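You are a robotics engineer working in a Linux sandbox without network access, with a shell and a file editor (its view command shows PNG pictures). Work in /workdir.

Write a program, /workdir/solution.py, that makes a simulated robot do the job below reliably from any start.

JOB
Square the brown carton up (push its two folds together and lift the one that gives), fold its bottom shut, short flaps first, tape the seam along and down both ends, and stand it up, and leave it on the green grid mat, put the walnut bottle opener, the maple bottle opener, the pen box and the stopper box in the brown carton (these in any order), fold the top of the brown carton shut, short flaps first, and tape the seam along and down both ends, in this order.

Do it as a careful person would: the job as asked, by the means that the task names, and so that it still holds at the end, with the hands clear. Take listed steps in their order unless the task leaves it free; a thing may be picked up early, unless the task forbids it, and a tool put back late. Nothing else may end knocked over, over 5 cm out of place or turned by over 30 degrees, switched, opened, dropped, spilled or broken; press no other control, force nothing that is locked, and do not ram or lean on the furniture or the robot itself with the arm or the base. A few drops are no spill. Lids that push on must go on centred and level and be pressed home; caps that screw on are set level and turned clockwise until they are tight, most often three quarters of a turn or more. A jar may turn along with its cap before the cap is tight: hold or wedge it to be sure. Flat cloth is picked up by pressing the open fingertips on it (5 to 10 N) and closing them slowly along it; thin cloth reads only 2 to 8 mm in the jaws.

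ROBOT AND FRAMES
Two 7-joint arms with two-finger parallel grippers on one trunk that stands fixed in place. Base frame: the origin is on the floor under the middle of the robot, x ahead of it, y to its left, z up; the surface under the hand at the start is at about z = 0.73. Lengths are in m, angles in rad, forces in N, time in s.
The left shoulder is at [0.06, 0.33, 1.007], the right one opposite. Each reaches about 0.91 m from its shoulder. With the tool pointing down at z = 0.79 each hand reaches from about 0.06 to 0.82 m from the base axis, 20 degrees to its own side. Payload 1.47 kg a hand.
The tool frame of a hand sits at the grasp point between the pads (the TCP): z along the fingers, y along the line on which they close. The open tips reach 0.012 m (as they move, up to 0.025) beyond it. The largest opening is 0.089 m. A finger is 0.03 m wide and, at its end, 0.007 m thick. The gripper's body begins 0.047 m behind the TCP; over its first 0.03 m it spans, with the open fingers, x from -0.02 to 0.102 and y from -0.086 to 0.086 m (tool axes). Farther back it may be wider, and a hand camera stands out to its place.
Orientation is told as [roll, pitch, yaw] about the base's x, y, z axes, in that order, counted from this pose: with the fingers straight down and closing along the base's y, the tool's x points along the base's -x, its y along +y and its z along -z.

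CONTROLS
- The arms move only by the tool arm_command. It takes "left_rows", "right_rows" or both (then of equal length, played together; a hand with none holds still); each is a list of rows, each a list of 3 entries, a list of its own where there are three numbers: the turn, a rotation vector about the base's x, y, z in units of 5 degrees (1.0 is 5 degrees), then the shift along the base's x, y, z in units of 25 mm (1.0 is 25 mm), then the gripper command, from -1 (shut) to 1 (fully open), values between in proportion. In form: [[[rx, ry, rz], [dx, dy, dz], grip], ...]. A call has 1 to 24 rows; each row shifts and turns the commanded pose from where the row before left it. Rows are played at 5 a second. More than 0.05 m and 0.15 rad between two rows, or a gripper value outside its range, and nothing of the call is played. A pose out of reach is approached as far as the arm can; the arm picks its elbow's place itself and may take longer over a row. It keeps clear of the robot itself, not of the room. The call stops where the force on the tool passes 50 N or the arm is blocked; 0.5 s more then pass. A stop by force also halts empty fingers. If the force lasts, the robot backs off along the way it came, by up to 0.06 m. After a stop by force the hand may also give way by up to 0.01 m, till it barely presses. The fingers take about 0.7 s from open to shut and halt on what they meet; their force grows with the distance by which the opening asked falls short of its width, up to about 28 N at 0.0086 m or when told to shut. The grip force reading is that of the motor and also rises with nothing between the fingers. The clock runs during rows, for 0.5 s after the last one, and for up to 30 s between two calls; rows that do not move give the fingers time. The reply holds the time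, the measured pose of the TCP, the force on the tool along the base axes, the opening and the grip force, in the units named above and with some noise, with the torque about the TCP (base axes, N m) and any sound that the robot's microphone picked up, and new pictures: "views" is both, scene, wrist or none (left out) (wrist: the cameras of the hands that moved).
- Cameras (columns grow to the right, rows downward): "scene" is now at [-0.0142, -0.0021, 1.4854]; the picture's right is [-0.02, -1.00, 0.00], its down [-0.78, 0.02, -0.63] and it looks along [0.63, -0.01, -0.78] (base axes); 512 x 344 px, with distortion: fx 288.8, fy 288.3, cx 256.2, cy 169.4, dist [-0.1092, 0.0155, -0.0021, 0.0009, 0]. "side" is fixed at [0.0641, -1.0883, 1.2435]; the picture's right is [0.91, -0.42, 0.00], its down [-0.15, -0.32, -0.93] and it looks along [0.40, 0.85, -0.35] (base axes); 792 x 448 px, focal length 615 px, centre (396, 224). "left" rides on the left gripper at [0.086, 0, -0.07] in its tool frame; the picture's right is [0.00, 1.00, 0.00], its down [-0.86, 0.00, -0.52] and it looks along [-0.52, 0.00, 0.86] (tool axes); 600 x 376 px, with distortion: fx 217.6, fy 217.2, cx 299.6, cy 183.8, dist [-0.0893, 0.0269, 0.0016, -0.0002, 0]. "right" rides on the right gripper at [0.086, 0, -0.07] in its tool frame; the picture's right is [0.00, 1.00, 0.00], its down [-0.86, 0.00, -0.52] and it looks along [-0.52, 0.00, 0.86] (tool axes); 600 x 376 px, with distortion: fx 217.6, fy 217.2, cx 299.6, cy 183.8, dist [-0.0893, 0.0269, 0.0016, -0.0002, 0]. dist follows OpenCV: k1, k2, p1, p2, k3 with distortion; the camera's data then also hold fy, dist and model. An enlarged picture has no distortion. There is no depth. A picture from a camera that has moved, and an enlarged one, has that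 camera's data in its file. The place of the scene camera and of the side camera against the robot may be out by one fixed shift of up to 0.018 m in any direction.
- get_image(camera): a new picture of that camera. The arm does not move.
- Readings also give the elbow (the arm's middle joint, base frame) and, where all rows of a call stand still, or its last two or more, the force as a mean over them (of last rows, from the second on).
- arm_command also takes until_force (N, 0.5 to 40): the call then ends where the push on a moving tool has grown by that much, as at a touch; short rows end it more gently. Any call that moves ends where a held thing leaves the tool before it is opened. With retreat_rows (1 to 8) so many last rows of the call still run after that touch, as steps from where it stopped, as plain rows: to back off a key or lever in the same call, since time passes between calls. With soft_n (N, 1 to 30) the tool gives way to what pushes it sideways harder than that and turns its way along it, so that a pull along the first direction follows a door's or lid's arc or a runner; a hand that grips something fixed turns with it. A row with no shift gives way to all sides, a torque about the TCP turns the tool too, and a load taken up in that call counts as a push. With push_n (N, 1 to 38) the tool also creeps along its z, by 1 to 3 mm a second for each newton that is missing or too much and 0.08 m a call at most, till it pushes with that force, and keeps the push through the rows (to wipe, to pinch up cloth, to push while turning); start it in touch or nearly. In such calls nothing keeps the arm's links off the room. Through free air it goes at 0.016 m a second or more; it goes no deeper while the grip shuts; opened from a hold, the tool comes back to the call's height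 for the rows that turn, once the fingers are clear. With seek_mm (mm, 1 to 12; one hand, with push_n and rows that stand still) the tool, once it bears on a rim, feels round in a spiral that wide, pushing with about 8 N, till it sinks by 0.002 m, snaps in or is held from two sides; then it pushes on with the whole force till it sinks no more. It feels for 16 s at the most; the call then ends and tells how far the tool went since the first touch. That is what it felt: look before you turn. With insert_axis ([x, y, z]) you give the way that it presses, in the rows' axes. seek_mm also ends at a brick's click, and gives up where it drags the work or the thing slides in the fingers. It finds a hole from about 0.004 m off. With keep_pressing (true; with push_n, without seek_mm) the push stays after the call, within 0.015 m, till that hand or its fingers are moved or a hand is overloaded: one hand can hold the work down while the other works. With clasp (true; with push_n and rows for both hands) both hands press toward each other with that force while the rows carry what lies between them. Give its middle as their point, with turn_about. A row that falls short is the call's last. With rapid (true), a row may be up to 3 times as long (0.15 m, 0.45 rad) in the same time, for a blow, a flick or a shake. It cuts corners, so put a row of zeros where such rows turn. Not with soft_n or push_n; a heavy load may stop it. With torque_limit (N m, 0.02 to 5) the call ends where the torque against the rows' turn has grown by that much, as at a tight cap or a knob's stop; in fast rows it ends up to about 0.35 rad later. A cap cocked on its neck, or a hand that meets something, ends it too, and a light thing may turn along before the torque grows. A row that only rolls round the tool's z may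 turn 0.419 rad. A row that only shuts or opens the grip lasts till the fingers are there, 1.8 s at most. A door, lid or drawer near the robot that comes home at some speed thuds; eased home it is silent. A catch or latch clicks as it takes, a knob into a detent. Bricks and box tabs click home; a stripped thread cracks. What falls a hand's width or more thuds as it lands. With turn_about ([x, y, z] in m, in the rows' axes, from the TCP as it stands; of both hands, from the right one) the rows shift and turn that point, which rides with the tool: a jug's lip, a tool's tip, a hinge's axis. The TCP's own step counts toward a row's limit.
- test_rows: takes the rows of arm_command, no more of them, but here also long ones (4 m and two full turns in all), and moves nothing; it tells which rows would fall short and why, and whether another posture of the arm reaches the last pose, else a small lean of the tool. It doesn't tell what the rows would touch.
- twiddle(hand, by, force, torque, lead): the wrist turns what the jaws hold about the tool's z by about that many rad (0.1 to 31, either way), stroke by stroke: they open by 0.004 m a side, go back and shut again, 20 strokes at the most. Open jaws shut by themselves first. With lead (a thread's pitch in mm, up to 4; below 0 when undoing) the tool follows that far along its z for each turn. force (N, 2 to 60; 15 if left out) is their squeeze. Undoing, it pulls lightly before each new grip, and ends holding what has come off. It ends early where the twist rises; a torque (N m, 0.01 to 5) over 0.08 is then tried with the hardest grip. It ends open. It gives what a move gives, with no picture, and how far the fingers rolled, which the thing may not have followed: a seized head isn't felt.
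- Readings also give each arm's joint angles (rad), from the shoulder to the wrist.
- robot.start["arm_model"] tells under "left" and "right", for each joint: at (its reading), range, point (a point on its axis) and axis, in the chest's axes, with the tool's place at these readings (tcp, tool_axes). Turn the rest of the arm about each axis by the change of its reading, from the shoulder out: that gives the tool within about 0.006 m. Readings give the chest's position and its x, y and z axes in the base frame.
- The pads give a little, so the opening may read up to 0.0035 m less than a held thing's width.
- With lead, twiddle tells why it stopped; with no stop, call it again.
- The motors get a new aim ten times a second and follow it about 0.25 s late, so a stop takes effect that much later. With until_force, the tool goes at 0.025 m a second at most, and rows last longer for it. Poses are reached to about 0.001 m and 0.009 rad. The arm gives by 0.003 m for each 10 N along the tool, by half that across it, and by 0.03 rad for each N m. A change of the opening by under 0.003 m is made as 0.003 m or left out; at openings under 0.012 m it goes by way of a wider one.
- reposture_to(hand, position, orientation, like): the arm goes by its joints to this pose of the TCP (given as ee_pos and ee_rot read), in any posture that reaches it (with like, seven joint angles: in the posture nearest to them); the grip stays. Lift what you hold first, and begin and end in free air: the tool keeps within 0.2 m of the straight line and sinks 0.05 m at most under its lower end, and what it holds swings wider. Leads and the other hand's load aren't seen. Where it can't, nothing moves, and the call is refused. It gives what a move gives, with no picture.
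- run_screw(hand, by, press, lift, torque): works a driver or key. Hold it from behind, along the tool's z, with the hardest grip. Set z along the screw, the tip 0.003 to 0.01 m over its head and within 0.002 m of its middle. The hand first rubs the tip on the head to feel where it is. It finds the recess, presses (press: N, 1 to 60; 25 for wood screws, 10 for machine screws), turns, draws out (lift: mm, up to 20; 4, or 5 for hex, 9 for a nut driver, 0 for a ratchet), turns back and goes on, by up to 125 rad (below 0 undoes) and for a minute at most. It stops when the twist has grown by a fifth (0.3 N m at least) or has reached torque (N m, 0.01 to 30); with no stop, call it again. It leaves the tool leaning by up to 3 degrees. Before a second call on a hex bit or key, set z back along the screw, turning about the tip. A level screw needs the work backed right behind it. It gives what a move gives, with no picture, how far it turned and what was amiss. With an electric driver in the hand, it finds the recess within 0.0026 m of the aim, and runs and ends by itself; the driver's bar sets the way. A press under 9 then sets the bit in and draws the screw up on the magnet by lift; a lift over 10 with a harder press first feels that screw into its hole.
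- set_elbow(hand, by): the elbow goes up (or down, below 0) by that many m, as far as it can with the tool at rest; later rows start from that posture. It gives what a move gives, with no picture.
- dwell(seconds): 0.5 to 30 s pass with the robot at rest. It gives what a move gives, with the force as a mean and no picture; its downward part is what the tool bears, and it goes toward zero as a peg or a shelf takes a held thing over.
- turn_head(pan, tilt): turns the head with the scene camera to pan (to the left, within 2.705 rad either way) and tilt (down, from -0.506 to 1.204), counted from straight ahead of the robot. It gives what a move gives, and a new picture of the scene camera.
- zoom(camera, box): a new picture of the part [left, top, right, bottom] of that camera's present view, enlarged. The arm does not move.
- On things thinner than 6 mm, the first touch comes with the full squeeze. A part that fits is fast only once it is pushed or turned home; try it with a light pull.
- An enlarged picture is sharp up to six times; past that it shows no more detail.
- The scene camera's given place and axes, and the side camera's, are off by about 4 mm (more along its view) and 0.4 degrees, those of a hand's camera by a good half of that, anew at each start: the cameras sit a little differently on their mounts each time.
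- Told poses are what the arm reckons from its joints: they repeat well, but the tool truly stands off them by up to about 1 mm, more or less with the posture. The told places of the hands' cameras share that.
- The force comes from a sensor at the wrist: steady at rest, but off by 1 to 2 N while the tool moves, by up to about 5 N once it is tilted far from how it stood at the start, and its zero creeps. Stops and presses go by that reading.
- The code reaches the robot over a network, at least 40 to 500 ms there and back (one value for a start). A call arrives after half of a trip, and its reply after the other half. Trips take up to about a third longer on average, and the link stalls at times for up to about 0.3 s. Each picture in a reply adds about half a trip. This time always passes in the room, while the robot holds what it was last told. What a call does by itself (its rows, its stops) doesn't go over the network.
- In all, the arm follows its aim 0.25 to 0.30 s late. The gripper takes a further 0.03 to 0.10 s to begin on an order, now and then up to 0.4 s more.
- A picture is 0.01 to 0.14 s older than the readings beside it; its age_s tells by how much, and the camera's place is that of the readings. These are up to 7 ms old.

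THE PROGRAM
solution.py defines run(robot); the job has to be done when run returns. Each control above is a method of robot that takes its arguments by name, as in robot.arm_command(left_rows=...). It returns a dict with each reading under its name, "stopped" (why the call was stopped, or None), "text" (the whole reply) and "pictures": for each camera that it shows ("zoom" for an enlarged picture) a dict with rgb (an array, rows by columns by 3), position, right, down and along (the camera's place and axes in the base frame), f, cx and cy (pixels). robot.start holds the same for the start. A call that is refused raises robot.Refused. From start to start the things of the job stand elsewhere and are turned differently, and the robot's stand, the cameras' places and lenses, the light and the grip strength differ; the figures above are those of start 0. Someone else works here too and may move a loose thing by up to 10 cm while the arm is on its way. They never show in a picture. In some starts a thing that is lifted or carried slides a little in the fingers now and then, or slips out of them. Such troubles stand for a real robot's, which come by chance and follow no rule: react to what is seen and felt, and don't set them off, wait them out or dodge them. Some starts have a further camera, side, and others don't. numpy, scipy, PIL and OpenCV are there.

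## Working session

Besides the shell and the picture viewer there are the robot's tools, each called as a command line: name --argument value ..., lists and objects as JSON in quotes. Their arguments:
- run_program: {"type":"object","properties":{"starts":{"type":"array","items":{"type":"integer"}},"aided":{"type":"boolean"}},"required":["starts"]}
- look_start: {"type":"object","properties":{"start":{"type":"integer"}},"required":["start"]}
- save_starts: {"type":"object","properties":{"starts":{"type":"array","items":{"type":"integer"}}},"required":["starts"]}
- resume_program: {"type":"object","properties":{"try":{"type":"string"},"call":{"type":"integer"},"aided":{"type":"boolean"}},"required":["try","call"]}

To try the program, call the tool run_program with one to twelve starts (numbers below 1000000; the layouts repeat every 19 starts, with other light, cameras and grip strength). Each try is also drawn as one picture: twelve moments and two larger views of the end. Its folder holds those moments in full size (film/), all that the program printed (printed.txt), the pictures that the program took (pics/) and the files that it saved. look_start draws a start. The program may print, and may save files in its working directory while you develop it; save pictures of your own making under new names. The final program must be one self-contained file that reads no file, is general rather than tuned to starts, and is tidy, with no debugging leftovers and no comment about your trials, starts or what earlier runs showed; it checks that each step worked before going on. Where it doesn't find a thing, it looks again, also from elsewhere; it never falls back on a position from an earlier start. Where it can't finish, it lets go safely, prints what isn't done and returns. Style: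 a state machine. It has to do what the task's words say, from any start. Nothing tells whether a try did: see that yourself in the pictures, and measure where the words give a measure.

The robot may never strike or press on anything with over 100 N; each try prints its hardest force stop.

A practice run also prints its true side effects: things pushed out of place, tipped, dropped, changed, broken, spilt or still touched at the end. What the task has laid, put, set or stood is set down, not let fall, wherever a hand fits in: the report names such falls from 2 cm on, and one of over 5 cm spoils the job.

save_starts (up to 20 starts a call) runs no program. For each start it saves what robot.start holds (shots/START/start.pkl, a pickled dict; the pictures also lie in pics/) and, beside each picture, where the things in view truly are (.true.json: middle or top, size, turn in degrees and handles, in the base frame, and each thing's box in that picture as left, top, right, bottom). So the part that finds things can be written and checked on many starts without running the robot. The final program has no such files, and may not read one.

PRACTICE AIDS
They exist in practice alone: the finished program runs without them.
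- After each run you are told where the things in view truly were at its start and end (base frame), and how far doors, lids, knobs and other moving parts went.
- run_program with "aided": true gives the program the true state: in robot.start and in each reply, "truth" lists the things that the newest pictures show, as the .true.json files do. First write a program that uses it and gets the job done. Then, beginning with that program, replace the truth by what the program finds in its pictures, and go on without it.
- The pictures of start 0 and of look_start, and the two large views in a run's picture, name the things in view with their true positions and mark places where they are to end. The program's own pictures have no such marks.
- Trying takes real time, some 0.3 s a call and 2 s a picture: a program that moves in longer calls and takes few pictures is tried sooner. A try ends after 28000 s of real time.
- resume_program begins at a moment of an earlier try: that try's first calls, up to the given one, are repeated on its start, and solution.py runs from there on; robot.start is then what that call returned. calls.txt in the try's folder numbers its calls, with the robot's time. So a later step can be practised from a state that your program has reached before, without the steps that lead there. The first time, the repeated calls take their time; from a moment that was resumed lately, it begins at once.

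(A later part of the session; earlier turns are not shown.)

```bash
cd /workdir && sed -n 1,420p src/d_job.py
```

```text
# ---------------------------------------------------------------- the job

STEPS = ('square the carton', 'fold and tape its bottom', 'stand it up on the mat',
         *(f'put the {name} in' for name in GOODS), 'fold and tape its top', 'leave the tape gun in its place')

# The state that takes over after trouble in a state; any other state is tried again.
FALLBACK = {
    'survey': 'review_mat',
    **dict.fromkeys(('make_room', 'square', 'upend', 'overfold'), 'review'),
    **dict.fromkeys(('short_flaps', 'straighten', 'long_flaps', 'shut', 'check_tape', 'turn_over', 'shift_carton',
                     'seek_good'), 'review_carton'),
    **dict.fromkeys(('first_end', 'seam', 'last_end', 'down_end'), 'leave_seam'),
    **dict.fromkeys(('take_gun', 'draw_gun', 'flip_gun', 'topple_gun', 'lift_gun', 'put_gun'), 'review_gun'),
    **dict.fromkeys(('pick', 'draw_good', 'fetch', 'stow', 'retrieve'), 'review_goods'),
}
MOST_VISITS = 16


class Job:
    """The state machine: each state is a method that returns the name of the next one."""

    def __init__(self, robot):
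        self.robot = robot
        self.arms = Arms(robot)
        self.eyes = Eyes(robot, self.arms)
        self.visits = Counter()
        self.done = set()
        self.mat = self.box = self.work = self.flaps = None
        self.upright = self.barred = self.holding_flaps = False
        # The gun: where it lies and belongs; the hand's lean on it, and its pose as planned with and as first seen.
        self.gun = self.gun_home = self.hold = self.first_seen = None
        self.lean = UPRIGHT
        # Taping: each hand's force in free air, the height at which the roller presses, and where the seam ends.
        self.free = {}
        self.ride = self.far = None
        # The goods still to pack and their places; a free spot within easy reach; how the present one is held.
        self.waiting, self.goods = list(GOODS), {}
        self.spot = self.choice = self.held = None
        # The carton's inside as it looked before the present good, and where in there that good has fallen.
        self.contents = self.fallen = None

    def stage(self, state):
        """What the visits of a state are counted by."""
        return state, self.upright, len(self.waiting)

    def step(self, state):
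        """Runs one state and names the next."""
        self.visits[self.stage(state)] += 1
        if self.visits[self.stage(state)] > MOST_VISITS:
            return 'give_up'
        try:
            return getattr(self, state)()
        except (Trouble, self.robot.Refused) as trouble:
            print(f'{state}: {trouble}')
            return FALLBACK.get(state, state)

    # -- after trouble

    def back_off(self, *hands):
        """Lowers what the hands hold till it stands, opens them a little, draws them back and parks them."""
        arms = self.arms
        for hand in hands:
            arms.sync(hand)
            if arms.loads.pop(hand, None):
                arms.shift(hand, (TABLE - arms.point[hand][2]) * EZ, step=0.005, touch=4)
        arms.move(**{hand: [Aim(width=min(arms.width(hand) + 0.02, WIDEST), rows=4)] for hand in hands})
        back = {hand: arms.point[hand] - 0.04 * arms.axes[hand][:, 2] for hand in hands if arms.point[hand][2] < 1.04}
        if back:
            with suppress(Trouble, self.robot.Refused):
                arms.move(step=0.02, **{hand: [Aim(point), Aim(vec(*point[:2], max(1.04, point[2])))]
                                        for hand, point in back.items()})
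        arms.park(*hands)

    def draw_in(self, hand, name, body, way):
        """Presses the fingertips on a body that lies too far off to be gripped, and drags it some way nearer."""
        arms = self.arms
        tips = vec(*body.mean(axis=0)[:2], body[:, 2].max() + 0.006)
        back = arms.homeward(hand, tips)
        axes = leaning(-back, back, 55)
        touch = Aim(tips - axes @ vec(-FINGER_HALF, 0, tip_reach(0)), axes, 0.015)
        if arms.spare_reach(hand, touch) < 0:
            raise Trouble(f'the {name} is out of reach')
        arms.swing_to(hand, arms.over(hand, touch), axes, POSTURE['park'][hand])
        arms.go(hand, Aim(touch.point + 0.03 * EZ, width=touch.width), touch, step=0.02, rest=3)
        arms.press(hand, -EZ, 6, arms.force(hand), 1500, 0.018)
        arms.shift(hand, way * back, step=0.005)
        arms.go(hand, Aim(arms.point[hand] + 0.03 * EZ), Aim(arms.over(hand, touch)))

    def review_mat(self):
        """Takes the hands back over the table, to look for the mat afresh."""
        for hand in HANDS[::-1]:
            self.arms.swing_to(hand, LOOKOUT[hand], HAND_DOWN, POSTURE['lookout'][hand])
        return 'survey'

    def review(self):
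        """Sees how far the carton has been opened and stood up."""
        self.back_off(*HANDS)
        self.box = self.eyes.any_carton(self.mat)
        if self.box.point[2] > TABLE:
            return 'overfold'
        return 'upend' if self.box.shear > 35 else 'make_room'

    def review_carton(self):
        """Sees where the carton stands and how far its flaps are folded."""
        self.back_off(*HANDS)
        self.holding_flaps = False
        self.box, self.flaps = self.eyes.standing_carton(self.box, OPEN, SHORTS_IN, HALF_SHUT, SHUT, free='left')
        if abs(self.box.shear - 90) > 8 and max(self.flaps) < 25 and not self.upright:
            return 'overfold'
        if apart(self.box, self.work) > 0.03:
            return 'shift_carton'
        if self.upright and self.waiting:
            return 'seek_good'
        if min(self.flaps) > 75:
            return 'check_tape'
        if min(self.flaps) > 22:
            return 'shut'
        return 'straighten' if self.barred else 'short_flaps'

    def review_gun(self):
        """Puts the gun back if it is still held; otherwise sees where it lies."""
        if 'right' in self.arms.loads and self.gun.rest == 'plate':
            return 'put_gun'
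        self.back_off('right')
        self.gun = self.eyes.gun(self.gun_home, (0.25, 0.3), free='right')
        return 'take_gun'

    def review_goods(self):
        """Lays a good that is still held back on the table; otherwise sees to the carton."""
        if 'left' not in self.arms.loads:
            return 'review_carton'
        self.arms.go('left', Aim(vec(*self.arms.point['left'][:2], self.hub()[2])), step=0.02)
        return 'fetch'

    def give_up(self):
        """Sets down what the hands hold and takes them away."""
        last = [move for hand, move in zip(HANDS, (self.fetch, self.put_gun)) if hand in self.arms.loads]
        for move in (*last, lambda: self.back_off(*HANDS)):
            with suppress(Trouble, self.robot.Refused):
                move()
        print('Not done:', '; '.join(step for step in STEPS if step not in self.done))
        return 'stop'

    # -- looking round

    def see_carton(self, *expected):
        """Finds the standing carton anew; it has to be square, at the work place, and folded about as expected."""
        box, flaps = self.eyes.standing_carton(self.box, *expected)
        self.box = Place(*box.point, box.yaw)
        if abs(box.shear - 90) > 8 or np.abs(flaps - np.array(expected)).min(axis=0).max() > 25:
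            raise Trouble('the carton is not folded as it should be')
        if apart(box, self.work) > 0.035:
            raise Trouble('the carton is not at the work place')
        return self.box

    def find_good(self, name):
        return self.eyes.good(name, Place(*self.mat.at(0.04, 0.38, 0), 0), (0.28, 0.33), free='left')

    def survey(self):
        """Sees the mat with each hand's camera from both sides, which trues the cameras."""
        arms, eyes = self.arms, self.eyes
        lane = {'left': 0.05, 'right': -0.3}
        arms.move(**{hand: [Aim(vec(0.45, lane[hand], 1.03), HAND_DOWN, WIDEST)] for hand in HANDS})
        views = [eyes.glance(hand) for hand in HANDS]
        for hand in HANDS:
            arms.swing_to(hand, vec(0.62, lane[hand], 1.03), tool(-EZ, EX), POSTURE['park'][hand])
            views.append(eyes.glance(hand))
        arms.park(*HANDS)
        eyes.face_table()
        self.mat = eyes.calibrate(views)
        return 'find_things'

    def find_things(self):
        """Finds the goods and the gun."""
        self.goods = {name: self.find_good(name) for name in GOODS}
        self.gun = self.gun_home = self.eyes.gun(Place(*self.mat.at(0, -0.35, 0), 0), (0.2, 0.16), free='right')
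        self.box = Place(*self.mat.at(0, 0.075, 0), 0, FLAT_SHEAR)
        return 'make_room'

    def obstacles(self):
        """The outlines of the loose things on the table."""
        shapes = [good_shape(name, place) for name, place in self.goods.items()] + [gun_shape(self.gun_home)]
        return np.vstack([footprint(shape) for shape in shapes])

    def goods_edge(self):
        """The y of the goods' rightmost corner."""
        return min(good_shape(name, place)[0][:, 1].min() for name, place in self.goods.items())

    def work_place(self, slack, z):
        """Where both hands reach the carton best, at most some way before the mat's middle, and clear of the goods."""
        x, y, _ = self.mat.point
        return Place(np.clip(0.55, x - slack, x + 0.04),
                     np.clip(-0.15, y - 0.04, min(y + 0.09, self.goods_edge() - 0.145)), z, WORK_YAW)

    # -- squaring

    def make_room(self):
        """Slides the flat carton till there is room for the fingers at both of its folds."""
        arms, mat, obstacles = self.arms, self.mat.point, self.obstacles()
        flat = self.box = self.eyes.lying_carton(self.box, free='left')
        centre = flat.at(0, -0.075, 0)

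        def moved(x, y, yaw):
            return Place(*(centre + vec(x, y, 0)), flat.yaw + yaw)

        def room(place):
            away = FLAT[1] / 2 + 0.023
            gaps = [clearance(Place(*place.at(0, side * away, 0), place.yaw), (0.1, 0.03), obstacles)
                    for side in (1, -1)]
            return min(*gaps, arms.spare_reach('left', Aim(place.at(0, away, 0.17), HAND_DOWN)))

        def depth(place):
            return prism(place, rectangle(*FLAT), 0, 0)[:, 0].max()

        def merit(slide):
            place = moved(*slide)
            swept = min(clearance(moved(*(share * slide)), FLAT, obstacles) for share in (0.25, 0.5, 0.75, 1))
            if swept < least or depth(place) > deepest or place.point[0] < mat[0] - 0.09:
                return -1
            return (min(room(place), 0.016) - 0.04 * np.linalg.norm(slide[:2])
                    - 0.0001 * abs(slide[2]) - 0.00005 * abs(place.yaw))

        now = moved(0, 0, 0)
        if room(now) > 0.005:
            return 'square'
        least, deepest = min(0.005, clearance(now, FLAT, obstacles)), max(depth(now), mat[0] + 0.14)
        slides = vec(*product(np.arange(-0.1, 0.045, 0.01), np.arange(-0.08, 0.085, 0.01), range(-16, 17, 4)))
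        goal = moved(*max(slides, key=merit))
        if room(goal) < room(now) + 0.003:
            if room(now) > 0:
                return 'square'
            raise Trouble('there is no room at the folds of the flat carton')
        top = (2 * BOARD + tip_reach(0.08)) * EZ
        arms.go('right', Aim(centre + 0.2 * EZ, tool(-EZ, flat.ex), 0.08), Aim(centre + top + 0.03 * EZ))
        arms.go('right', Aim(centre + top + 0.004 * EZ), step=0.015, rest=3)
        arms.press('right', -EZ, 8, arms.force('right'), 2500, 0.015)
        arms.go('right', Aim(arms.point['right'] + goal.point - centre, tool(-EZ, goal.ex)), step=0.005, swing=0.03)
        arms.shift('right', 0.15 * EZ)
        arms.park('right')
        return 'make_room'

    def square(self):
        """Pushes the folds together with the sides of the fingers till the carton gives, and opens it past square."""
        arms, mat, flat = self.arms, self.mat.point, self.box
        corner = flat.at(0, -0.11, 0)
        fold = {'left': flat.at(0, 0.11, 0),
                'right': corner + 0.15 * (sin(flat.shear) * EZ - cos(flat.shear) * flat.ey)}
        out = {hand: SIDE[hand] * flat.ey for hand in HANDS}
        beside = {hand: vec(*fold[hand][:2], max(TABLE, fold[hand][2] - 0.012)) + 0.021 * out[hand] for hand in HANDS}
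        for hand in HANDS:
            arms.swing_to(hand, beside[hand] + 0.17 * EZ, tool(-EZ, out[hand]), POSTURE['fold'][hand])
        if apart(flat, self.eyes.lying_carton(flat, above='left')) > 0.012:
            raise Trouble('the flat carton has been moved')
        arms.move(**{hand: [Aim(beside[hand] + 0.08 * EZ, width=0.05)] for hand in HANDS})
        arms.approach(**{hand: [Aim(beside[hand] + 0.025 * EZ)] for hand in HANDS})
        arms.shift('left', -0.003 * out['left'])
        if not arms.shift('right', -0.026 * out['right'], step=0.001, touch=4):
            raise Trouble('the folds were not where they were seen')
        arms.shift('right', -0.005 * out['right'], rest=2)

        contact = vec(-0.015, 0, 0.018)
        axes = dict(arms.axes)
        offset = {hand: arms.point[hand] + axes[hand] @ contact - fold[hand] for hand in HANDS}
        left_end = min(self.goods_edge() - 0.065, max(0.0, mat[1] + 0.11))
        stage = vec(np.clip(0.57 + 0.4 * left_end, mat[0] - 0.08, mat[0] + 0.09), left_end - 0.22, TABLE)

        def hold(opened, raised, lean, carried):
            """Both hands at the folds, with the carton opened and its front wall raised about their corner."""
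            yaw = turn(EZ, -flat.yaw * carried)
            along, pivot = yaw @ flat.ey, corner + (stage - corner) * carried
            left = pivot + yaw @ offset['left'] + 0.22 * (cos(raised) * along + sin(raised) * EZ)
            right = pivot + yaw @ offset['right'] + 0.15 * (sin(opened - raised) * EZ - cos(opened - raised) * along)
            left_axes, right_axes = turn(np.cross(EZ, along), lean) @ yaw @ axes['left'], yaw @ axes['right']
            return Aim(left - left_axes @ contact, left_axes), Aim(right - right_axes @ contact, right_axes)

        def through(*keys):
            for begin, end in zip(vec(*keys), vec(*keys)[1:]):
                count = int(np.abs((end - begin) * [1, 1, 1, 40]).max() / 2.5) + 1
                left, right = zip(*(hold(*key) for key in np.linspace(begin, end, count + 1)[1:]))
                arms.move(left=left, right=right)

        def gives(*keys):
            """The carton may snap open with a jolt that stops the move, so the push that remains is what tells."""
            with suppress(Trouble):
                through(*keys)
            return np.linalg.norm(arms.force('left')) < 16

        # The carton gives most readily while its folds are level; if it holds out, they are rocked.
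        shut, level = (flat.shear, 0, 0, 0), (52, 21, 0, 0)
        if not gives(shut, level) and not gives(level, (58, 18, 0, 0), (58, 30, 0, 0), level):
            through(level, shut)
            arms.move(step=0.003, **{hand: [Aim(beside[hand] + 0.025 * EZ)] for hand in HANDS})
            raise Trouble('the carton did not give')
        try:
            through(level, (65, 36, 8, 0.5), (90, 45, 10, 1), (115, 52, 10, 1),
                    (105, 42, 14, 1), (98, 25, 22, 1), (95, 8, 24, 1))
        finally:
            arms.shift('right', -0.06 * EY, step=0.004)
            arms.shift('left', 0.025 * EY, step=0.003)
        arms.move(left=[Aim(arms.point['left'] + vec(0, 0.03, 0.12)), Aim(arms.point['left'] + vec(-0.05, 0.12, 0.25))],
                  right=[Aim(arms.point['right'] + vec(0, -0.03, 0.08)), Aim(arms.point['right'] + vec(0, -0.1, 0.15))])
        arms.park('right')
        self.box = Place(stage[0], stage[1] + 0.11, TABLE, 0, 60)
        return 'upend'

    def upend(self):
        """Takes the lying carton by its upper bottom flap and stands it on its top flaps."""
        arms = self.arms
        box = self.eyes.lying_carton(self.box)
        if box.shear < 35:
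            raise Trouble('the carton has not stayed open')
        hinge = box.at(-HALF_HIGH, 0.04 - HALF_WIDE * cos(box.shear), 0.15 * sin(box.shear) + 0.005)

        def pitched(degrees):
            return box.axes @ turn(EY, degrees) @ turn(EZ, -45) @ tool(EX, -EY)

        flap = hinge + box.axes @ vec(-0.064, 0, 0.003)
        raised = hinge + box.axes @ turn(EY, 25) @ vec(-0.064, 0, 0)
        ahead = pitched(25)[:, 2]
        arms.swing_to('left', vec(0.52, flap[1] + 0.03, 1.02), pitched(25), POSTURE['upend'])
        arms.go('left', Aim(flap - 0.07 * ahead + 0.07 * EZ, width=0.08), Aim(flap - 0.06 * ahead), Aim(flap),
                step=0.02)
        arms.go('left', *(Aim(flap + (raised - flap) * k, width=0.08 * (1 - k), rows=2) for k in (0.25, 0.5, 0.75, 1)),
                rest=4)
        x = 0.06 + max(self.mat.point[0] - 0.085, min(box.point[0], 0.55)) - box.point[0]
        y = 0.07 - HALF_WIDE * cos(box.shear)
        arms.go('left', Aim(raised + 0.02 * box.ex + 0.07 * EZ, pitched(45)),
                Aim(box.at(x - 0.02, y, 0.27), pitched(80)), Aim(box.at(x + 0.005, y, 0.27), pitched(100)),
                step=0.01, swing=0.05)
        arms.go('left', Aim(box.at(x + 0.005, y, 0.249)), Aim(box.at(x, y, 0.239), pitched(90)), step=0.005, swing=0.05)
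        arms.go('left', Aim(width=0.04, rows=4), Aim(box.at(x, y + 0.05, 0.30)), Aim(box.at(x - 0.05, y + 0.25, 0.33)),
                step=0.025)
        centre = box.at(x - HALF_WIDE * sin(box.shear), y - 0.04, ON_FLAPS - TABLE)
        self.box = Place(*centre, box.yaw, box.shear)
        return 'overfold'

    def overfold(self):
        """Bends the upright creases past square, so that they stay so, and sets the carton at the work place."""
        arms = self.arms
        box, _ = self.eyes.standing_carton(self.box, OPEN)

        def hold(place, lift):
            axes = turn(EZ, place.shear - 90) @ leaning(place.ex, -place.ex, 15)
            return {hand: Aim(place.at(0, SIDE[hand] * HALF_LONG, 0.101 + lift), axes) for hand in HANDS}

        for hand, aim in hold(box, 0.085).items():
            arms.swing_to(hand, aim.point, aim.axes, POSTURE['pinch'][hand])
        arms.move(step=0.02, **{hand: [Aim(width=0.05, rows=2), aim, Aim(width=0, rows=5)]
                                for hand, aim in hold(box, 0).items()})
        work = self.work_place(0.06, box.point[2])
        near = box.point - 0.02 * EX
        keys = [hold(box, 0.01)] + [hold(Place(*near, box.yaw, shear), 0.01) for shear in (140, 90)]
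        keys += [hold(Place(*(near + (work.point - near) * k), box.yaw + (work.yaw - box.yaw) * k), 0.01)
                 for k in np.linspace(0.2, 1, 5)]
        arms.move(step=0.015, swing=0.06, **{hand: [key[hand] for key in keys] for hand in HANDS})
        arms.move(step=0.005, **{hand: [aim, Aim(width=0.04, rows=4)] for hand, aim in hold(work, 0).items()})
        arms.move(step=0.02, **{hand: [aim] for hand, aim in hold(work, 0.06).items()})
        self.box = self.work = work
        return 'short_flaps'

    # -- flaps

    def short_flaps(self):
        """Folds both short flaps against each other; the right hand's open fingers end holding both down."""
        arms = self.arms
        box = self.see_carton(OPEN, SHORTS_IN)
        self.done.add('square the carton')

        def on_flap(side, x, angle, radius, gap):
            """A point over the outer face of a short flap."""
            gap += BOARD / 2
            return box.at(x, side * (HALF_LONG - radius * sin(angle) + gap * cos(angle)),
                          HALF_HIGH - 0.004 + radius * cos(angle) + gap * sin(angle))

        def left(angle, radius=0.0, gap=0.0):
            lean = np.interp(angle, [40, 90], [20, 38])
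            axes = leaning(box.ey, box.ey, lean)
            tip = on_flap(1, 0.018, angle, radius + np.interp(angle, [0, 55], [0.06, 0.041]),
                          gap + FINGER_HALF * abs(cos(angle + lean)))
            return Aim(tip - tip_reach(0) * axes[:, 2], axes, 0)

        def right(angle, radius=0.0, gap=0.0):
            tip = on_flap(-1, 0.018, angle, radius + np.interp(angle, [0, 55, 90], [0.065, 0.056, 0.067]), gap)
            return Aim(tip + WIDEST / 2 * box.ey + tip_reach(WIDEST) * EZ, tool(-EZ, box.ex), WIDEST)

        arms.wind('left', Aim(box.at(0.018, HALF_LONG + 0.06, 0.19), left(0).axes, 0))
        arms.wind('right', right(0, 0.082, 0.015))
        arms.move(left=[left(0, 0.042, 0.02)], right=[right(0, 0.047, 0.015)])
        arms.move(left=[left(0, 0, 0.015)], right=[right(0, 0, 0.015)], step=0.02)
        both = np.linspace(0, 55, 12)
        if arms.move(left=[left(a) for a in both], right=[right(a) for a in both], touch=12):
            self.barred = True
            raise Trouble('the short flaps are barred')
        arms.go('left', *(left(a) for a in np.linspace(60, 96, 8)))
        arms.go('right', *(right(a) for a in np.linspace(60, 93, 8)), rest=2)
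        arms.go('left', Aim(arms.point['left'] + 0.02 * EZ + 0.01 * box.ey), Aim(box.at(0.0, HALF_LONG + 0.06, 0.15)),
                step=0.02)
        return 'long_flaps'

    def pinch_flap(self, side, angle, *keys):
        """Pinches a long flap at its edge, and leads it through some places of the carton and angles of its own."""
        def pinch(box, angle, lift=0.0):
            roll = turn(box.ey, -side * angle)
            return Aim(box.at(side * HALF_WIDE, 0, HALF_HIGH) + roll @ ((FLAP + lift) * EZ), roll @ tool(-EZ, -box.ey))

        above = pinch(self.box, angle, 0.07)
        self.arms.swing_to('right', above.point, above.axes, POSTURE['fold']['right'])
        self.arms.go('right', Aim(width=0.05, rows=4), pinch(self.box, angle), Aim(width=0, rows=5),
                     *(pinch(*key) for key in keys), Aim(width=0.05, rows=4), pinch(*keys[-1], 0.07),
                     step=0.012, swing=0.05)

    def straighten(self):
        """Bends each long flap back a little, since one that leans in bars the way of the short ones."""
        self.barred = False
        for side in (1, -1):
            self.pinch_flap(side, 0, (self.box, -16), (self.box, -3))
        return 'review_carton'
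```

```bash
cd /workdir && sed -n 420,995p src/d_job.py
```

```text
    def shift_carton(self):
        """Brings a carton that has been moved back to the work place: by its near flap, or clasped if it is shut."""
        if self.flaps[0] > 60:
            self.carry(self.box, [(self.work, 0)])
        else:
            self.pinch_flap(-1, self.flaps[0], (self.work, self.flaps[0]))
        self.box = self.work
        return 'review_carton'

    def crease(self, hand, angle, back=0.0, lift=0.0, width=None):
        """A hand at the end of a long flap: the left hand takes the near one, the right hand the far one."""
        side, box = SIDE[hand], self.box
        roll = turn(box.ey, side * angle)
        axes = roll @ leaning(side * box.ey, side * box.ey, 57)
        point = box.at(-side * HALF_WIDE, side * 0.106, HALF_HIGH) + roll @ (0.064 * EZ)
        return Aim(point - back * axes[:, 2] + lift * EZ, axes, width)

    def long_flaps(self):
        """Creases each long flap with a pinch, so that it stays leaning in over the short ones."""
        arms, box = self.arms, self.box
        for hand in HANDS:
            if hand == 'right':
                arms.go(hand, Aim(arms.point[hand] + 0.11 * EZ), self.crease(hand, 18, 0.0, 0.06, 0.07), step=0.03)
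            arms.go(hand, self.crease(hand, 18, 0.015, 0.05, 0.07), self.crease(hand, 18), Aim(width=0, rows=5),
                    step=0.02)
            arms.go(hand, *(self.crease(hand, angle) for angle in np.linspace(22, 68, 11)))
        arms.move(**{hand: [self.crease(hand, angle) for angle in np.linspace(63, 42, 5)] for hand in HANDS})
        arms.move(step=0.02, **{hand: [Aim(width=0.03, rows=3), self.crease(hand, 42, 0.08)] for hand in HANDS})
        arms.move(**{hand: [Aim(box.at(0, SIDE[hand] * 0.24, 0.2), leaning(box.ex, SIDE[hand] * box.ey, 20))]
                     for hand in HANDS})
        return 'shut'

    def shut(self):
        """Presses both long flaps flat with the left hand's fingers astride the seam, and holds them so."""
        arms = self.arms
        box = self.see_carton(HALF_SHUT, SHUT)
        axes = leaning(-box.ey, box.ey, 40)

        def astride(angle, lift=0.0):
            width = min(WIDEST, 2 * (HALF_WIDE - 0.057 * sin(angle) + BOARD / 2 * cos(angle)))
            tips = box.at(0, 0.075, HALF_HIGH + 0.057 * cos(angle) + BOARD / 2 * sin(angle) + lift)
            return Aim(tips - axes @ vec(-0.015, 0, tip_reach(width)), axes, width)

        arms.go('left', Aim(box.at(0, 0.2, 0.2), axes, WIDEST), astride(36, 0.04), rest=2)
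        self.free['left'] = arms.force('left')
        arms.go('left', astride(36), *(astride(angle) for angle in np.linspace(40, 90, 13)), astride(90, -0.007),
                step=0.015, rest=2)
        self.press_flaps()
        self.holding_flaps = True
        return 'take_gun'

    def press_flaps(self):
        self.arms.press('left', -EZ, 17, self.free['left'], 1800, 0.04)

    # -- tape

    def gun_grasp(self, gun, lift=0.0, tip=0.0, width=None):
        """The right hand at the gun, which may be lifted, or tipped onto its right rim."""
        grip = gun_grip(gun, *self.lean)
        rim, tipped = gun.at(0, -0.055, -GUN_HEIGHT), turn(gun.ex, tip)
        point = rim + tipped @ (grip.point - rim) - lift * grip.axes[:, 2]
        return self.arms.reachable('right', Aim(point, tipped @ grip.axes, width))

    def least_lean(self, gun):
        """The pitch and roll of the most upright grip on the gun that the arm reaches, clear of the carton; or None."""
        def cost(lean):
            return np.hypot(lean[0], 2 * lean[1]) + 8000 * max(0, 0.008 - self.room_at_carton(gun_grip(gun, *lean)))

        leans = [lean for lean in product(range(-20, 31, 10), range(-30, 31, 10))
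                 if self.arms.spare_reach('right', gun_grip(gun, *lean)) > 0.02]
        return min(leans, key=cost, default=None)

    def gun_ready(self):
        """The pose beside the carton in which the wrist is already bent back, and its joint angles."""
        joints = vec(*POSTURE['tape'])
        joints[0] += self.box.point[1] + 0.2
        return Aim(*self.arms.chain['right'].forward(joints)[:2]), joints

    def roller(self, along, over, tilt):
        """The right hand's pose that puts the roller at a place in the seam's plane, with the handle leaning ahead."""
        box = self.box
        gun = turn(-box.ex, tilt) @ np.column_stack([-EZ, -box.ey, -box.ex])
        return Aim(box.at(0, along, TOP + over) + gun @ (self.hold.point - GUN_ROLLER), gun @ self.hold.axes)

    def roller_place(self):
        """Where the roller is, in the numbers that roller() takes."""
        point, axes = self.arms.pose('right')
        gun = self.box.axes.T @ axes @ self.hold.axes.T
        _, along, height = self.box.local(point) - gun @ (self.hold.point - GUN_ROLLER)
        return along, height - TOP, np.arctan2(-gun[1, 0], -gun[2, 0]) / DEG

    def see_hold(self):
        """Takes account of how the gun has shifted in the fingers, unless that is too much to tape with."""
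        _, _, deeper, pitch, _ = self.eyes.gun_in_hand() - self.first_seen
        if abs(pitch) > 6.5 or abs(deeper) > 0.008:
            raise Trouble('the tape gun has turned in the fingers')
        trust = pitch ** 2 / (pitch ** 2 + 2 ** 2)
        self.hold = Aim(GUN_GRASP + trust * deeper * EZ, turn(EY, trust * pitch) @ GUN_HOLD)

    def find_gun_below(self, gun):
        """A close look at the gun from the right hand."""
        grip = gun_grip(gun, *self.lean)
        view = Aim(grip.point + grip.axes @ vec(-0.04, 0, -0.147), grip.axes, WIDEST)
        self.arms.go('right', self.arms.reachable('right', view), step=0.03)
        if gun.rest != 'plate':
            # From straight above, the other ways in which the gun may rest are hard to tell apart.
            return self.eyes.gun(gun, (0.025, 0.025), [gun.rest], above='right')
        return self.eyes.gun(gun, above='right')

    def take_gun(self):
        """Grips the gun. If it does not lie in its place as it should, it is put there first."""
        arms = self.arms
        self.lean = self.least_lean(self.gun)
        if self.lean is None:
            return 'draw_gun'
        above = self.gun_grasp(self.gun, 0.16)
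        arms.go('right', Aim(vec(min(above.point[0] - 0.05, 0.6), min(above.point[1], self.box.point[1] - 0.28), 1.05)))
        arms.swing_to('right', above.point, above.axes, POSTURE['gun'])
        gun = self.find_gun_below(self.gun)
        self.lean = self.least_lean(gun)
        if gun_moved(gun, self.gun) and not gun_moved(self.gun, self.gun_home) and self.lean == UPRIGHT:
            self.gun_home = gun
        self.gun = gun
        if self.lean is None:
            return 'draw_gun'
        thick = RESTS[gun.rest].thick
        arms.go('right', self.gun_grasp(gun, 0.12, width=thick + 0.028), self.gun_grasp(gun, 0.06), step=0.02)
        arms.approach(right=[self.gun_grasp(gun)])
        self.done.discard(STEPS[-1])
        arms.grasp('right', GUN, 0.8 * thick, 1.35 * thick)
        if gun.rest != 'plate':
            return 'flip_gun' if gun.rest == 'hub' else 'topple_gun'
        if not self.holding_flaps or self.lean != UPRIGHT or gun_moved(gun, self.gun_home):
            arms.go('right', self.gun_grasp(gun, 0.02), step=0.005)
            arms.go('right', self.gun_grasp(gun, 0.16), step=0.02)
            return 'put_gun'
        self.first_seen = self.eyes.gun_in_hand()
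        return 'lift_gun'

    def draw_gun(self):
        """Drags a gun that is out of reach nearer."""
        self.arms.park('right')
        self.draw_in('right', GUN, gun_shape(self.gun)[0], 0.13)
        return 'review_gun'

    def flip_gun(self):
        """Turns the gun end over end. It is held by its tail, where its weight makes it swing in the fingers."""
        arms, gun = self.arms, self.gun
        tail = vec(0.4, self.gun_home.point[1], TABLE + GUN_HEIGHT + 0.004)

        def arc(end, ahead, degrees):
            """Where the tail is when it is raised about the nose."""
            return end + 0.28 * ((1 - cos(degrees)) * ahead + sin(degrees) * EZ)

        start = arms.point['right']
        way_up = [*(arc(start, gun.ex, degrees) for degrees in (15, 30, 45, 60)), start + 0.33 * EZ]
        arms.go('right', *(arms.reachable('right', Aim(point, arms.axes['right'])) for point in way_up), step=0.015)
        arms.swing_to('right', tail + vec(0.06, 0, 0.33), tool(-EZ, EX), POSTURE['park']['right'])
        arms.go('right', Aim(axes=leaning(EX, EX, 50), rows=12), Aim(rows=3), Aim(axes=leaning(EX, -EX, 30), rows=16))
        arms.go('right', *(Aim(arc(tail, EX, degrees)) for degrees in (60, 45, 30, 15, 3)), step=0.012)
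        arms.go('right', Aim(tail - 0.005 * EZ), step=0.003, touch=5)
        arms.release('right', 0.05)
        return 'review_gun'

    def topple_gun(self):
        """Slides the gun, which stands on edge, to where there is room round it, and tips it over onto its plate."""
        arms, gun = self.arms, self.gun
        fall = sin(RESTS[gun.rest].rolled) * gun.ey
        arm, axes = arms.point['right'] - gun.at(0, 0, -GUN_HEIGHT) - 0.024 * fall, arms.axes['right']
        # A handle that points up is brought down on the way; the gun then turns in the fingers.
        arm[2] = min(arm[2], 0.11)

        def tipped(foot, degrees):
            roll = turn(np.cross(EZ, fall), degrees)
            return Aim(foot + roll @ arm, roll @ axes)

        foot = vec(self.mat.point[0] - 0.03, self.gun_home.point[1] - 0.04, TABLE + 0.002) - 0.055 * fall
        foot += arms.reachable('right', tipped(foot, 44)).point - tipped(foot, 44).point
        arms.go('right', *(tipped(foot, degrees) for degrees in range(0, 45, 11)), step=0.01, swing=0.06)
        return 'review_gun'

    def lift_gun(self):
        """Tips the gun on the table and carries it so, since its weight twists it in the fingers most when level."""
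        arms, gun = self.arms, self.gun
        ready, joints = self.gun_ready()
        arms.go('right', *(self.gun_grasp(gun, 0, share * TIPPED) for share in (0.25, 0.5, 0.75, 1)),
                self.gun_grasp(gun, 0.02, TIPPED), step=0.005, swing=0.06)
        keys = np.linspace((*self.gun_grasp(gun, 0.1, TIPPED).point, gun.yaw - 180, gun.yaw - 90),
                           (*(ready.point + vec(0, 0.06, 0.02)), -115, -170), 5)
        arms.go('right', *(Aim(key[:3], leaning(*(turn(EZ, yaw) @ EX for yaw in key[3:]), TIPPED)) for key in keys),
                step=0.015, swing=0.08)
        arms.swing_to('right', ready.point, ready.axes, joints)
        self.see_hold()
        return 'first_end'

    def first_end(self):
        """Sticks the tape to the right end wall and rolls it up that wall and onto the seam."""
        arms, box = self.arms, self.box
        wall = -END - ROLLER_RADIUS
        arms.go('right', self.roller(wall - 0.08, 0, -40), self.roller(wall - 0.03, -0.03, -40), step=0.03)
        self.see_hold()
        self.press_flaps()
        arms.go('right', self.roller(wall - 0.008, -TAIL, -40), step=0.01, rest=3)
        free = arms.force('right')
        along = wall - 0.008 + arms.press('right', box.ey, 5.2, free, 900, 0.03)
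        edge = along - 0.006
        arms.heard('rip')
        for over, tilt in ((-0.032, -37), (-0.02, -33), (-0.008, -28)):
            arms.go('right', self.roller(along, over, tilt), step=0.004, rest=2)
            along += arms.press('right', box.ey, 5.2, free, 900, 0.008)
        arms.go('right', self.roller(along - 0.001, -0.002, -25), self.roller(edge + 0.0025, 0.009, -20),
                self.roller(edge + 0.005, 0.018, -10), self.roller(edge + 0.03, 0.018, 10),
                step=0.005, swing=0.1, rest=3)
        if not arms.heard('rip'):
            raise Trouble('the tape did not stick to the end wall')
        self.free['right'] = arms.force('right')
        ride = 0.018 - arms.press('right', -EZ, 5.5, self.free['right'], 3000, 0.016)
        longer = (self.roller_place()[1] - ROLLER_RADIUS) / cos(10)
        self.hold = Aim(self.hold.point - longer * EX, self.hold.axes)
        self.ride, self.far = ride - longer * cos(10), edge + longer * sin(40) - 2 * wall
        arms.go('right', self.roller(-0.04, self.ride, 10), step=0.005)
        return 'seam'

    def seam(self):
        """The left hand makes way, and the roller goes along the seam, kept pressing."""
        arms, box = self.arms, self.box
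        self.holding_flaps = False
        arms.shift('left', 0.025 * EZ, step=0.005)
        arms.go('left', Aim(box.at(0, 0.25, 0.17)), Aim(box.at(0, 0.35, 0.3), width=0.045))
        arms.swing_to('left', ASIDE, leaning(-box.ey, box.ey, 10), POSTURE['aside'])
        for leg in np.split(np.linspace((-0.04, 10), (self.far - 0.022, 65), 16)[1:], 3):
            arms.go('right', *(self.roller(along, self.ride - 0.002 * sin(tilt) ** 2, tilt) for along, tilt in leg),
                    step=0.009, rest=2)
            self.ride -= arms.press('right', -EZ, 5.2, self.free['right'], 1500, 0.01)
        return 'last_end'

    def last_end(self):
        """The left hand holds the carton down by its middle, since the roller is about to push it sideways."""
        arms, box = self.arms, self.box
        back = unit(box.ey - box.ex)
        axes = leaning(-back, back, 17)
        tips = box.at(0, 0, TOP) - axes @ vec(-FINGER_HALF, 0, tip_reach(0.045))
        arms.go('left', Aim(box.at(0, 0.2, 0.31), axes), Aim(box.at(0, 0.07, 0.21)), Aim(tips + 0.05 * EZ),
                Aim(tips + 0.004 * EZ), rest=3)
        arms.press('left', -EZ, 13, arms.force('left'), 1500, 0.028)
        return 'down_end'

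    def down_end(self):
        """Rolls the tape over the edge and down the left end wall, and tips the gun till its blade cuts."""
        arms, box, far = self.arms, self.box, self.far
        arms.go('right', self.roller(far - 0.012, self.ride - 0.002, 66), self.roller(far - 0.004, 0.004, 67),
                self.roller(far - 0.001, -0.003, 68), self.roller(far - 0.001, -0.01, 70), step=0.003, rest=3)
        wall = far - 0.001 - arms.press('right', -box.ey, 5.2, self.free['right'], 900, 0.016)
        sag = -0.01 - self.roller_place()[1]
        arms.go('right', self.roller(wall, sag - TAIL, 70), step=0.005, rest=2)
        arms.heard('snap')
        for tilt in (50, 41, 37, 32, 27):
            off_wall = max(0.0015, 0.0273 * sin(66 - tilt) - 0.012)
            arms.go('right', self.roller(wall + off_wall, sag - TAIL, tilt), swing=0.06, rest=2)
            if arms.heard('snap'):
                return 'leave_seam'
        raise Trouble('no cut was heard')

    def leave_seam(self):
        """Takes the gun off the carton, then the left hand unless it holds the flaps, and draws the gun back."""
        arms, box = self.arms, self.box
        along, over, tilt = self.roller_place()
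        if over < 0.025:
            along += np.sign(along) * np.interp(abs(along), [HALF_LONG - 0.01, END], [0, 0.025])
            tilt = 60 if along > 0.1 else tilt
            arms.go('right', self.roller(along, over + 0.004, tilt), step=0.01)
< truncated lines 273-287 >
...me, 0.03, tip), step=0.02)
        arms.go('right', *(self.gun_grasp(home, 0.006, share * tip) for share in (1, 0.75, 0.5, 0.25, 0)),
                step=0.008, swing=0.08, rest=2)
        arms.go('right', self.gun_grasp(home, -0.002), step=0.003, touch=7)
        arms.release('right', 0.05)
        arms.go('right', self.gun_grasp(home, 0.07), step=0.02)
        self.gun = self.find_gun_below(home)
        if self.holding_flaps or gun_moved(self.gun, home):
            return 'take_gun'
        self.done.add(STEPS[-1])
        arms.go('right', self.gun_grasp(home, 0.25))
        return 'check_tape'

    def check_tape(self):
        """Looks at the seam and at both end walls; where tape is missing, another strip is laid."""
        arms = self.arms
        box = self.see_carton(SHUT)
        shares = []
        for hand in HANDS:
            out = SIDE[hand] * box.ey
            arms.swing_to(hand, box.at(0, SIDE[hand] * 0.19, 0.15), leaning(out, out - 0.5 * box.ex, 28),
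                          POSTURE['fold'][hand])
            arms.go(hand, Aim(width=WIDEST))
            shares += self.eyes.tape_shares(box, hand)
        arms.move(**{hand: [Aim(box.at(0, SIDE[hand] * 0.27, 0.19))] for hand in HANDS})
        if min(shares) < 0.8:
            print('the tape does not cover the seam and both ends')
            arms.park(*HANDS)
            return 'shut'
        self.done.add('fold and tape its ' + ('top' if self.upright else 'bottom'))
        return 'finish' if self.upright else 'turn_over'

    # -- standing the carton up

    def clasp(self, place, roll, gap):
        """Both hands' fingertips at the end walls of the carton, which is rolled about its length."""
        aims, rolled = {}, turn(place.ey, roll)
        for hand, level in zip(HANDS, (110, 40)):
            pitch = np.interp(roll, [0, level, 180], [22, 0, -54])
            out = SIDE[hand] * place.ey
            axes = rolled @ tool(-cos(pitch) * out - sin(pitch) * EZ, EZ)
            away = END + FINGER_HALF * abs(sin(pitch)) + gap
            over = -0.01 + np.sign(pitch) * FINGER_HALF * (1 - cos(pitch))
            aims[hand] = Aim(place.point + away * out + over * rolled[:, 2] - tip_reach(0.06) * axes[:, 2], axes, 0.06)
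        return aims

    def carry(self, box, keys):
        """Clasps the carton, carries it through some places and rolls, sets it down at the last and lets go."""
        arms = self.arms

        def both(*poses):
            aims = [self.clasp(*pose) for pose in poses]
            return {hand: [aim[hand] for aim in aims] for hand in HANDS}

        for hand, aim in self.clasp(box, 0, 0.06).items():
            arms.swing_to(hand, aim.point + 0.1 * EZ, aim.axes, POSTURE['clasp'][hand])
        arms.move(step=0.025, rest=2, **both((box, 0, 0.05), (box, 0, 0.008)))
        free = {hand: arms.force(hand) for hand in HANDS}
        for gap in np.arange(-0.002, -0.016, -0.002):
            arms.move(step=0.004, rest=2, **both((box, 0, gap)))
            if min(SIDE[hand] * box.ey @ (arms.force(hand) - free[hand]) for hand in HANDS) > 7:
                break
        else:
            raise Trouble('the carton was not between the hands')
        goal, roll = keys[-1]
        keys = [(Place(*box.at(0, 0, 0.025), box.yaw), 0), *keys[:-1], (Place(*goal.at(0, 0, 0.03), goal.yaw), roll)]
        arms.move(step=0.015, swing=0.1, **both(*((*key, gap) for key in keys)))
        arms.move(step=0.005, **both((Place(*goal.at(0, 0, 0.001), goal.yaw), roll, gap)))
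        arms.move(step=0.003, **both((goal, roll, 0.01)))
        arms.move(**{hand: [Aim(aim.point + 0.02 * EZ), Aim(aim.point + 0.22 * EZ)]
                     for hand, aim in self.clasp(goal, roll, 0.04).items()})
        self.box = self.work = goal

    def turn_over(self):
        """Rolls the carton over in the air and stands it on its taped bottom, on the mat."""
        work = self.work_place(0.042, TABLE + HALF_HIGH + 0.002)
        air = Place(work.point[0] - 0.03, work.point[1], 0.92, work.yaw)
        self.carry(self.see_carton(SHUT), [(air, roll) for roll in range(10, 181, 10)] + [(work, 180)])
        self.upright = True
        self.arms.park(*HANDS)
        self.see_carton(OPEN)
        self.done.add('stand it up on the mat')
        return 'seek_good'

    # -- filling

    def grip_on(self, name, place, way, pitch, roll):
        """The left hand's pose round a good, with its camera toward one of the good's ends."""
        good = GOODS[name]
        _, wide, high = good.size
        ahead = way * place.ex
        axes = turn(ahead, roll) @ leaning(ahead, -ahead, pitch)
        lowest = max(0.003, high - 0.02 - 0.03 * sin(pitch) - wide * abs(sin(roll)))
        level = lowest + FINGER_HALF * sin(pitch) + (wide / 2 + 0.007) * abs(sin(roll))
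        tips = vec(*place.point[:2], TABLE + level) + good.offset * ahead
        return Aim(tips - tip_reach(wide) * axes[:, 2], axes, wide + 0.022)

    def room_at_carton(self, aim):
        """The gap between the standing carton and a hand in a pose."""
        half = aim.width / 2 + 0.0415
        corners = vec(*([x, y, -0.06] for x in (-0.02, 0.02) for y in (-half, half)),
                      [0.102, 0.025, -0.07], [0.102, -0.025, -0.07],
                      [-0.0625, 0, -0.115], [0, 0.052, -0.12], [0, -0.052, -0.12])
        seen = np.abs(self.box.local(aim.point + corners @ aim.axes.T)[:, :2]) - (HALF_WIDE, HALF_LONG)
        return seen.max(axis=1).min() - 0.005

    def best_grip(self, name, place, pitches, rolls):
        """The way, pitch and roll of the plainest grip that the arm reaches, or None."""
        back = self.arms.homeward('left', place.point)

        def merit(choice):
            aim = self.grip_on(name, place, *choice)
            if self.arms.spare_reach('left', aim) < 0.005 or choice[0] * place.ex @ back > cos(35):
                return -np.inf
            return (1000 * min(self.room_at_carton(aim), 0.012) + 100 * min(self.arms.spare_reach('left', aim), 0.04)
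                    - 0.5 * abs(choice[2]) - 0.1 * choice[1] - choice[0] * place.ex @ back)

        choice = max(product((1, -1), pitches, rolls), key=merit)
        return None if merit(choice) == -np.inf else choice

    def pick(self):
        """Picks the present good up. If that grip would not fit into the carton, the good is first laid down anew."""
        arms, name = self.arms, self.waiting[0]
        place = self.goods[name]
        choice = self.best_grip(name, place, [GOODS[name].pitch], (0, 7, -7))
        direct = choice and (place is self.spot or self.room_at_carton(self.grip_on(name, place, *choice)) > 0)
        if not direct:
            choice = self.best_grip(name, place, (15, 25, 35, 45), (0, 7, -7, 14, -14))
        if choice is None:
            return 'draw_good'
        grip = self.grip_on(name, place, *choice)
        arms.swing_to('left', arms.over('left', grip), grip.axes, POSTURE['fill'])
        arms.go('left', Aim(grip.point - 0.12 * grip.axes[:, 2], width=grip.width))
        seen = self.eyes.good(name, place, above='left')
        self.goods[name] = Place(*seen.point, place.yaw + (seen.yaw - place.yaw + 90) % 180 - 90)
        if apart(seen, place) > 0.02:
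            arms.go('left', Aim(arms.over('left', grip)))
            return 'pick'
        place = self.goods[name]
        grip = self.grip_on(name, place, *choice)
        arms.go('left', Aim(grip.point - 0.06 * grip.axes[:, 2], grip.axes), step=0.02)
        arms.approach(left=[grip])
        arms.grasp('left', name, 0.017, 0.052)
        self.held = grip.axes.T @ (vec(*place.point[:2], TABLE) - grip.point)
        self.spot = self.spot or place
        self.choice = choice
        arms.go('left', Aim(grip.point + 0.03 * EZ - 0.01 * grip.axes[:, 2]), Aim(arms.over('left', grip)), step=0.025)
        return 'stow' if direct and not self.on_edge() else 'fetch'

    def draw_good(self):
        """Drags a good that is out of reach nearer."""
        name = self.waiting[0]
        self.draw_in('left', name, good_shape(name, self.goods[name])[0], 0.06)
        return 'seek_good'

    def on_edge(self):
        """Whether the fingers hold a flat good by its faces."""
        return self.arms.width('left') < 0.031

    def hub(self):
        """A point in free air beside the carton."""
        return vec(self.box.point[0] - 0.03, self.box.point[1] + 0.33, 1.02)

    def set_down(self, point, slack):
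        """Lowers the good to a point, and lets go where it touches unless that is too far above."""
        arms = self.arms
        for touch in (2.5, 4):
            arms.go('left', Aim(rows=2))
            arms.go('left', Aim(point - 0.008 * EZ), step=0.003, touch=touch)
            if arms.point['left'][2] - point[2] < 0.008:
                break
        if arms.point['left'][2] - point[2] > slack:
            raise Trouble(f'the {self.waiting[0]} met something on its way down')
        arms.release('left', arms.width('left') + 0.009)

    def fetch(self):
        """Lays a good where the first one lay, within easy reach. One that is on edge is tilted, to lie down."""
        arms, name = self.arms, self.waiting[0]
        way, pitch, _ = self.choice
        place = Place(*self.spot.point, self.spot.yaw + (0 if way * self.spot.ex @ vec(0.9, -0.4, 0) > 0 else 180))
        level, *tilted = (self.grip_on(name, place, way, pitch, roll) for roll in (0, 45, -45))
        grip = max(tilted, key=self.room_at_carton) if self.on_edge() else level
        arms.swing_to('left', arms.over('left', level), level.axes, POSTURE['fill'])
        arms.go('left', Aim(grip.point + 0.08 * EZ), Aim(grip.point + 0.04 * EZ, grip.axes), step=0.025)
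        self.set_down(grip.point, 0.05)
        arms.go('left', Aim(grip.point - 0.06 * grip.axes[:, 2]), Aim(arms.over('left', level), level.axes), step=0.025)
        self.goods[name] = self.spot = place
        return 'pick' if apart(self.box, self.work) < 0.03 else 'review_carton'

    def in_carton(self, pitch, roll=0.0, yaw=0.0):
        """The left hand's axes in the carton, where it fits with its camera toward the right end."""
        return turn(EZ, yaw) @ turn(self.box.ey, roll) @ leaning(-self.box.ey, self.box.ey, pitch)

    def to_hub(self):
        """Takes the left hand beside the open carton, and sees where that stands."""
        self.arms.swing_to('left', self.hub(), self.in_carton(30), POSTURE['fill'])
        return self.see_carton(OPEN)

    def look_in(self):
        self.arms.go('left', Aim(self.box.at(0, 0.03, 0.205), self.in_carton(30), WIDEST, rows=4))
        return self.eyes.contents(self.box)

    @contextmanager
    def reaching_in(self, goal, pitch):
        """Takes the left hand down between the flaps to a pose, and out again whatever happens there."""
        arms, box = self.arms, self.box
        along = min(0.02, box.local(goal.point)[1])
        way_in = [Aim(box.at(0, along, 0.205), self.in_carton(30), goal.width),
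                  Aim(box.at(0, along, 0.105), self.in_carton(max(17, pitch))), Aim(goal.point, goal.axes)]
        arms.go('left', Aim(box.at(0, 0.02, 0.245), way_in[0].axes), way_in[0], rest=2)
        try:
            if arms.go('left', *way_in[1:], step=0.008, swing=0.04, touch=5):
                raise Trouble('the left hand met something on its way into the carton')
            yield
        finally:
            way_out = [aim for aim in way_in[:0:-1] if aim.point[2] > arms.point['left'][2]]
            arms.go('left', *way_out, Aim(way_in[0].point, way_in[0].axes), step=0.015, swing=0.06)

    def seek_good(self):
        """Looks for the present good: in the carton, where it may have fallen, and then on the table."""
        name = self.waiting[0]
        self.to_hub()
        contents = self.look_in()
        self.fallen = None if self.contents is None else newcomer(self.contents, contents)
        if self.fallen and self.visits[self.stage('retrieve')] < 3:
            return 'retrieve'
        if self.fallen:
            print(f'the {self.waiting.pop(0)} stays in the carton as it fell')
            return self.go_on(contents)
        self.go_on(contents)
        self.arms.park('left')
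        self.goods[name] = self.find_good(name)
        return 'pick'

    def go_on(self, contents):
        """Notes how the carton's inside looks now, and goes on to the next good or to the flaps."""
        self.contents = contents
        self.arms.go('left', Aim(self.hub()))
        if self.waiting:
            return 'pick'
        self.arms.park('left')
        return 'short_flaps'

    def stow(self):
        """Lays the good in its berth: the stopper box on the floor at one end, the others in a pile at the other."""
        name, box = self.waiting[0], self.to_hub()
        good = GOODS[name]
        under = sum(other.size[2] for key, other in GOODS.items()
                    if key not in self.waiting and other.berth[1] * good.berth[1] > 0)
        level = -HALF_HIGH + 1.5 * BOARD + under + good.size[1] / 2 * abs(sin(good.roll))
        berth = self.in_carton(good.pitch, good.roll, BERTH_YAW)
        down = box.at(*good.berth, level) - berth @ self.held
        with self.reaching_in(Aim(down + 0.03 * EZ, berth), good.pitch):
            self.set_down(down, 0.02)
            self.arms.shift('left', -0.012 * berth[:, 2], step=0.015)
        contents = self.look_in()
        if not newcomer(self.contents, contents):
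            raise Trouble(f'the {name} is not to be seen in the carton')
        self.done.add(f'put the {self.waiting.pop(0)} in')
        return self.go_on(contents)

    def retrieve(self):
        """Takes out a good that has fallen into the carton, so that it can be laid in. Its height is felt for."""
        arms, name, box, fallen = self.arms, self.waiting[0], self.box, self.fallen
        x, y, _ = fallen.point + (np.clip(fallen.point[1], -0.04, 0.04) - fallen.point[1]) * fallen.ey
        pitch, yaw = np.interp(y, [-0.03, 0.04], [25, 0]), np.clip(fallen.yaw, -30, 30)
        axes = min((self.in_carton(pitch, roll, yaw) for roll in range(-20, 21)),
                   key=lambda axes: abs(x - 0.09 * axes[:, 2] @ box.ex))
        with self.reaching_in(Aim(box.at(x, y, 0.06) - tip_reach(0) * axes[:, 2], axes, 0), pitch):
            if not arms.shift('left', -0.1 * EZ, step=0.005, touch=3):
                raise Trouble(f'the {name} was not felt')
            top = arms.point['left']
            arms.go('left', Aim(top + 0.012 * EZ), Aim(width=0.051, rows=5))
            arms.go('left', Aim(top - 0.02 * EZ), step=0.004, touch=6)
            arms.grasp('left', name, 0.017, 0.05)
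        self.choice = 1, pitch, 0
        arms.go('left', Aim(self.hub()))
        return 'fetch'

    def finish(self):
        """Takes the hands clear."""
        self.arms.park(*HANDS)
        print('The job is done.')
        return 'stop'


def run(robot):
    job, state = Job(robot), 'survey'
    while state != 'stop':
        state = job.step(state)
```

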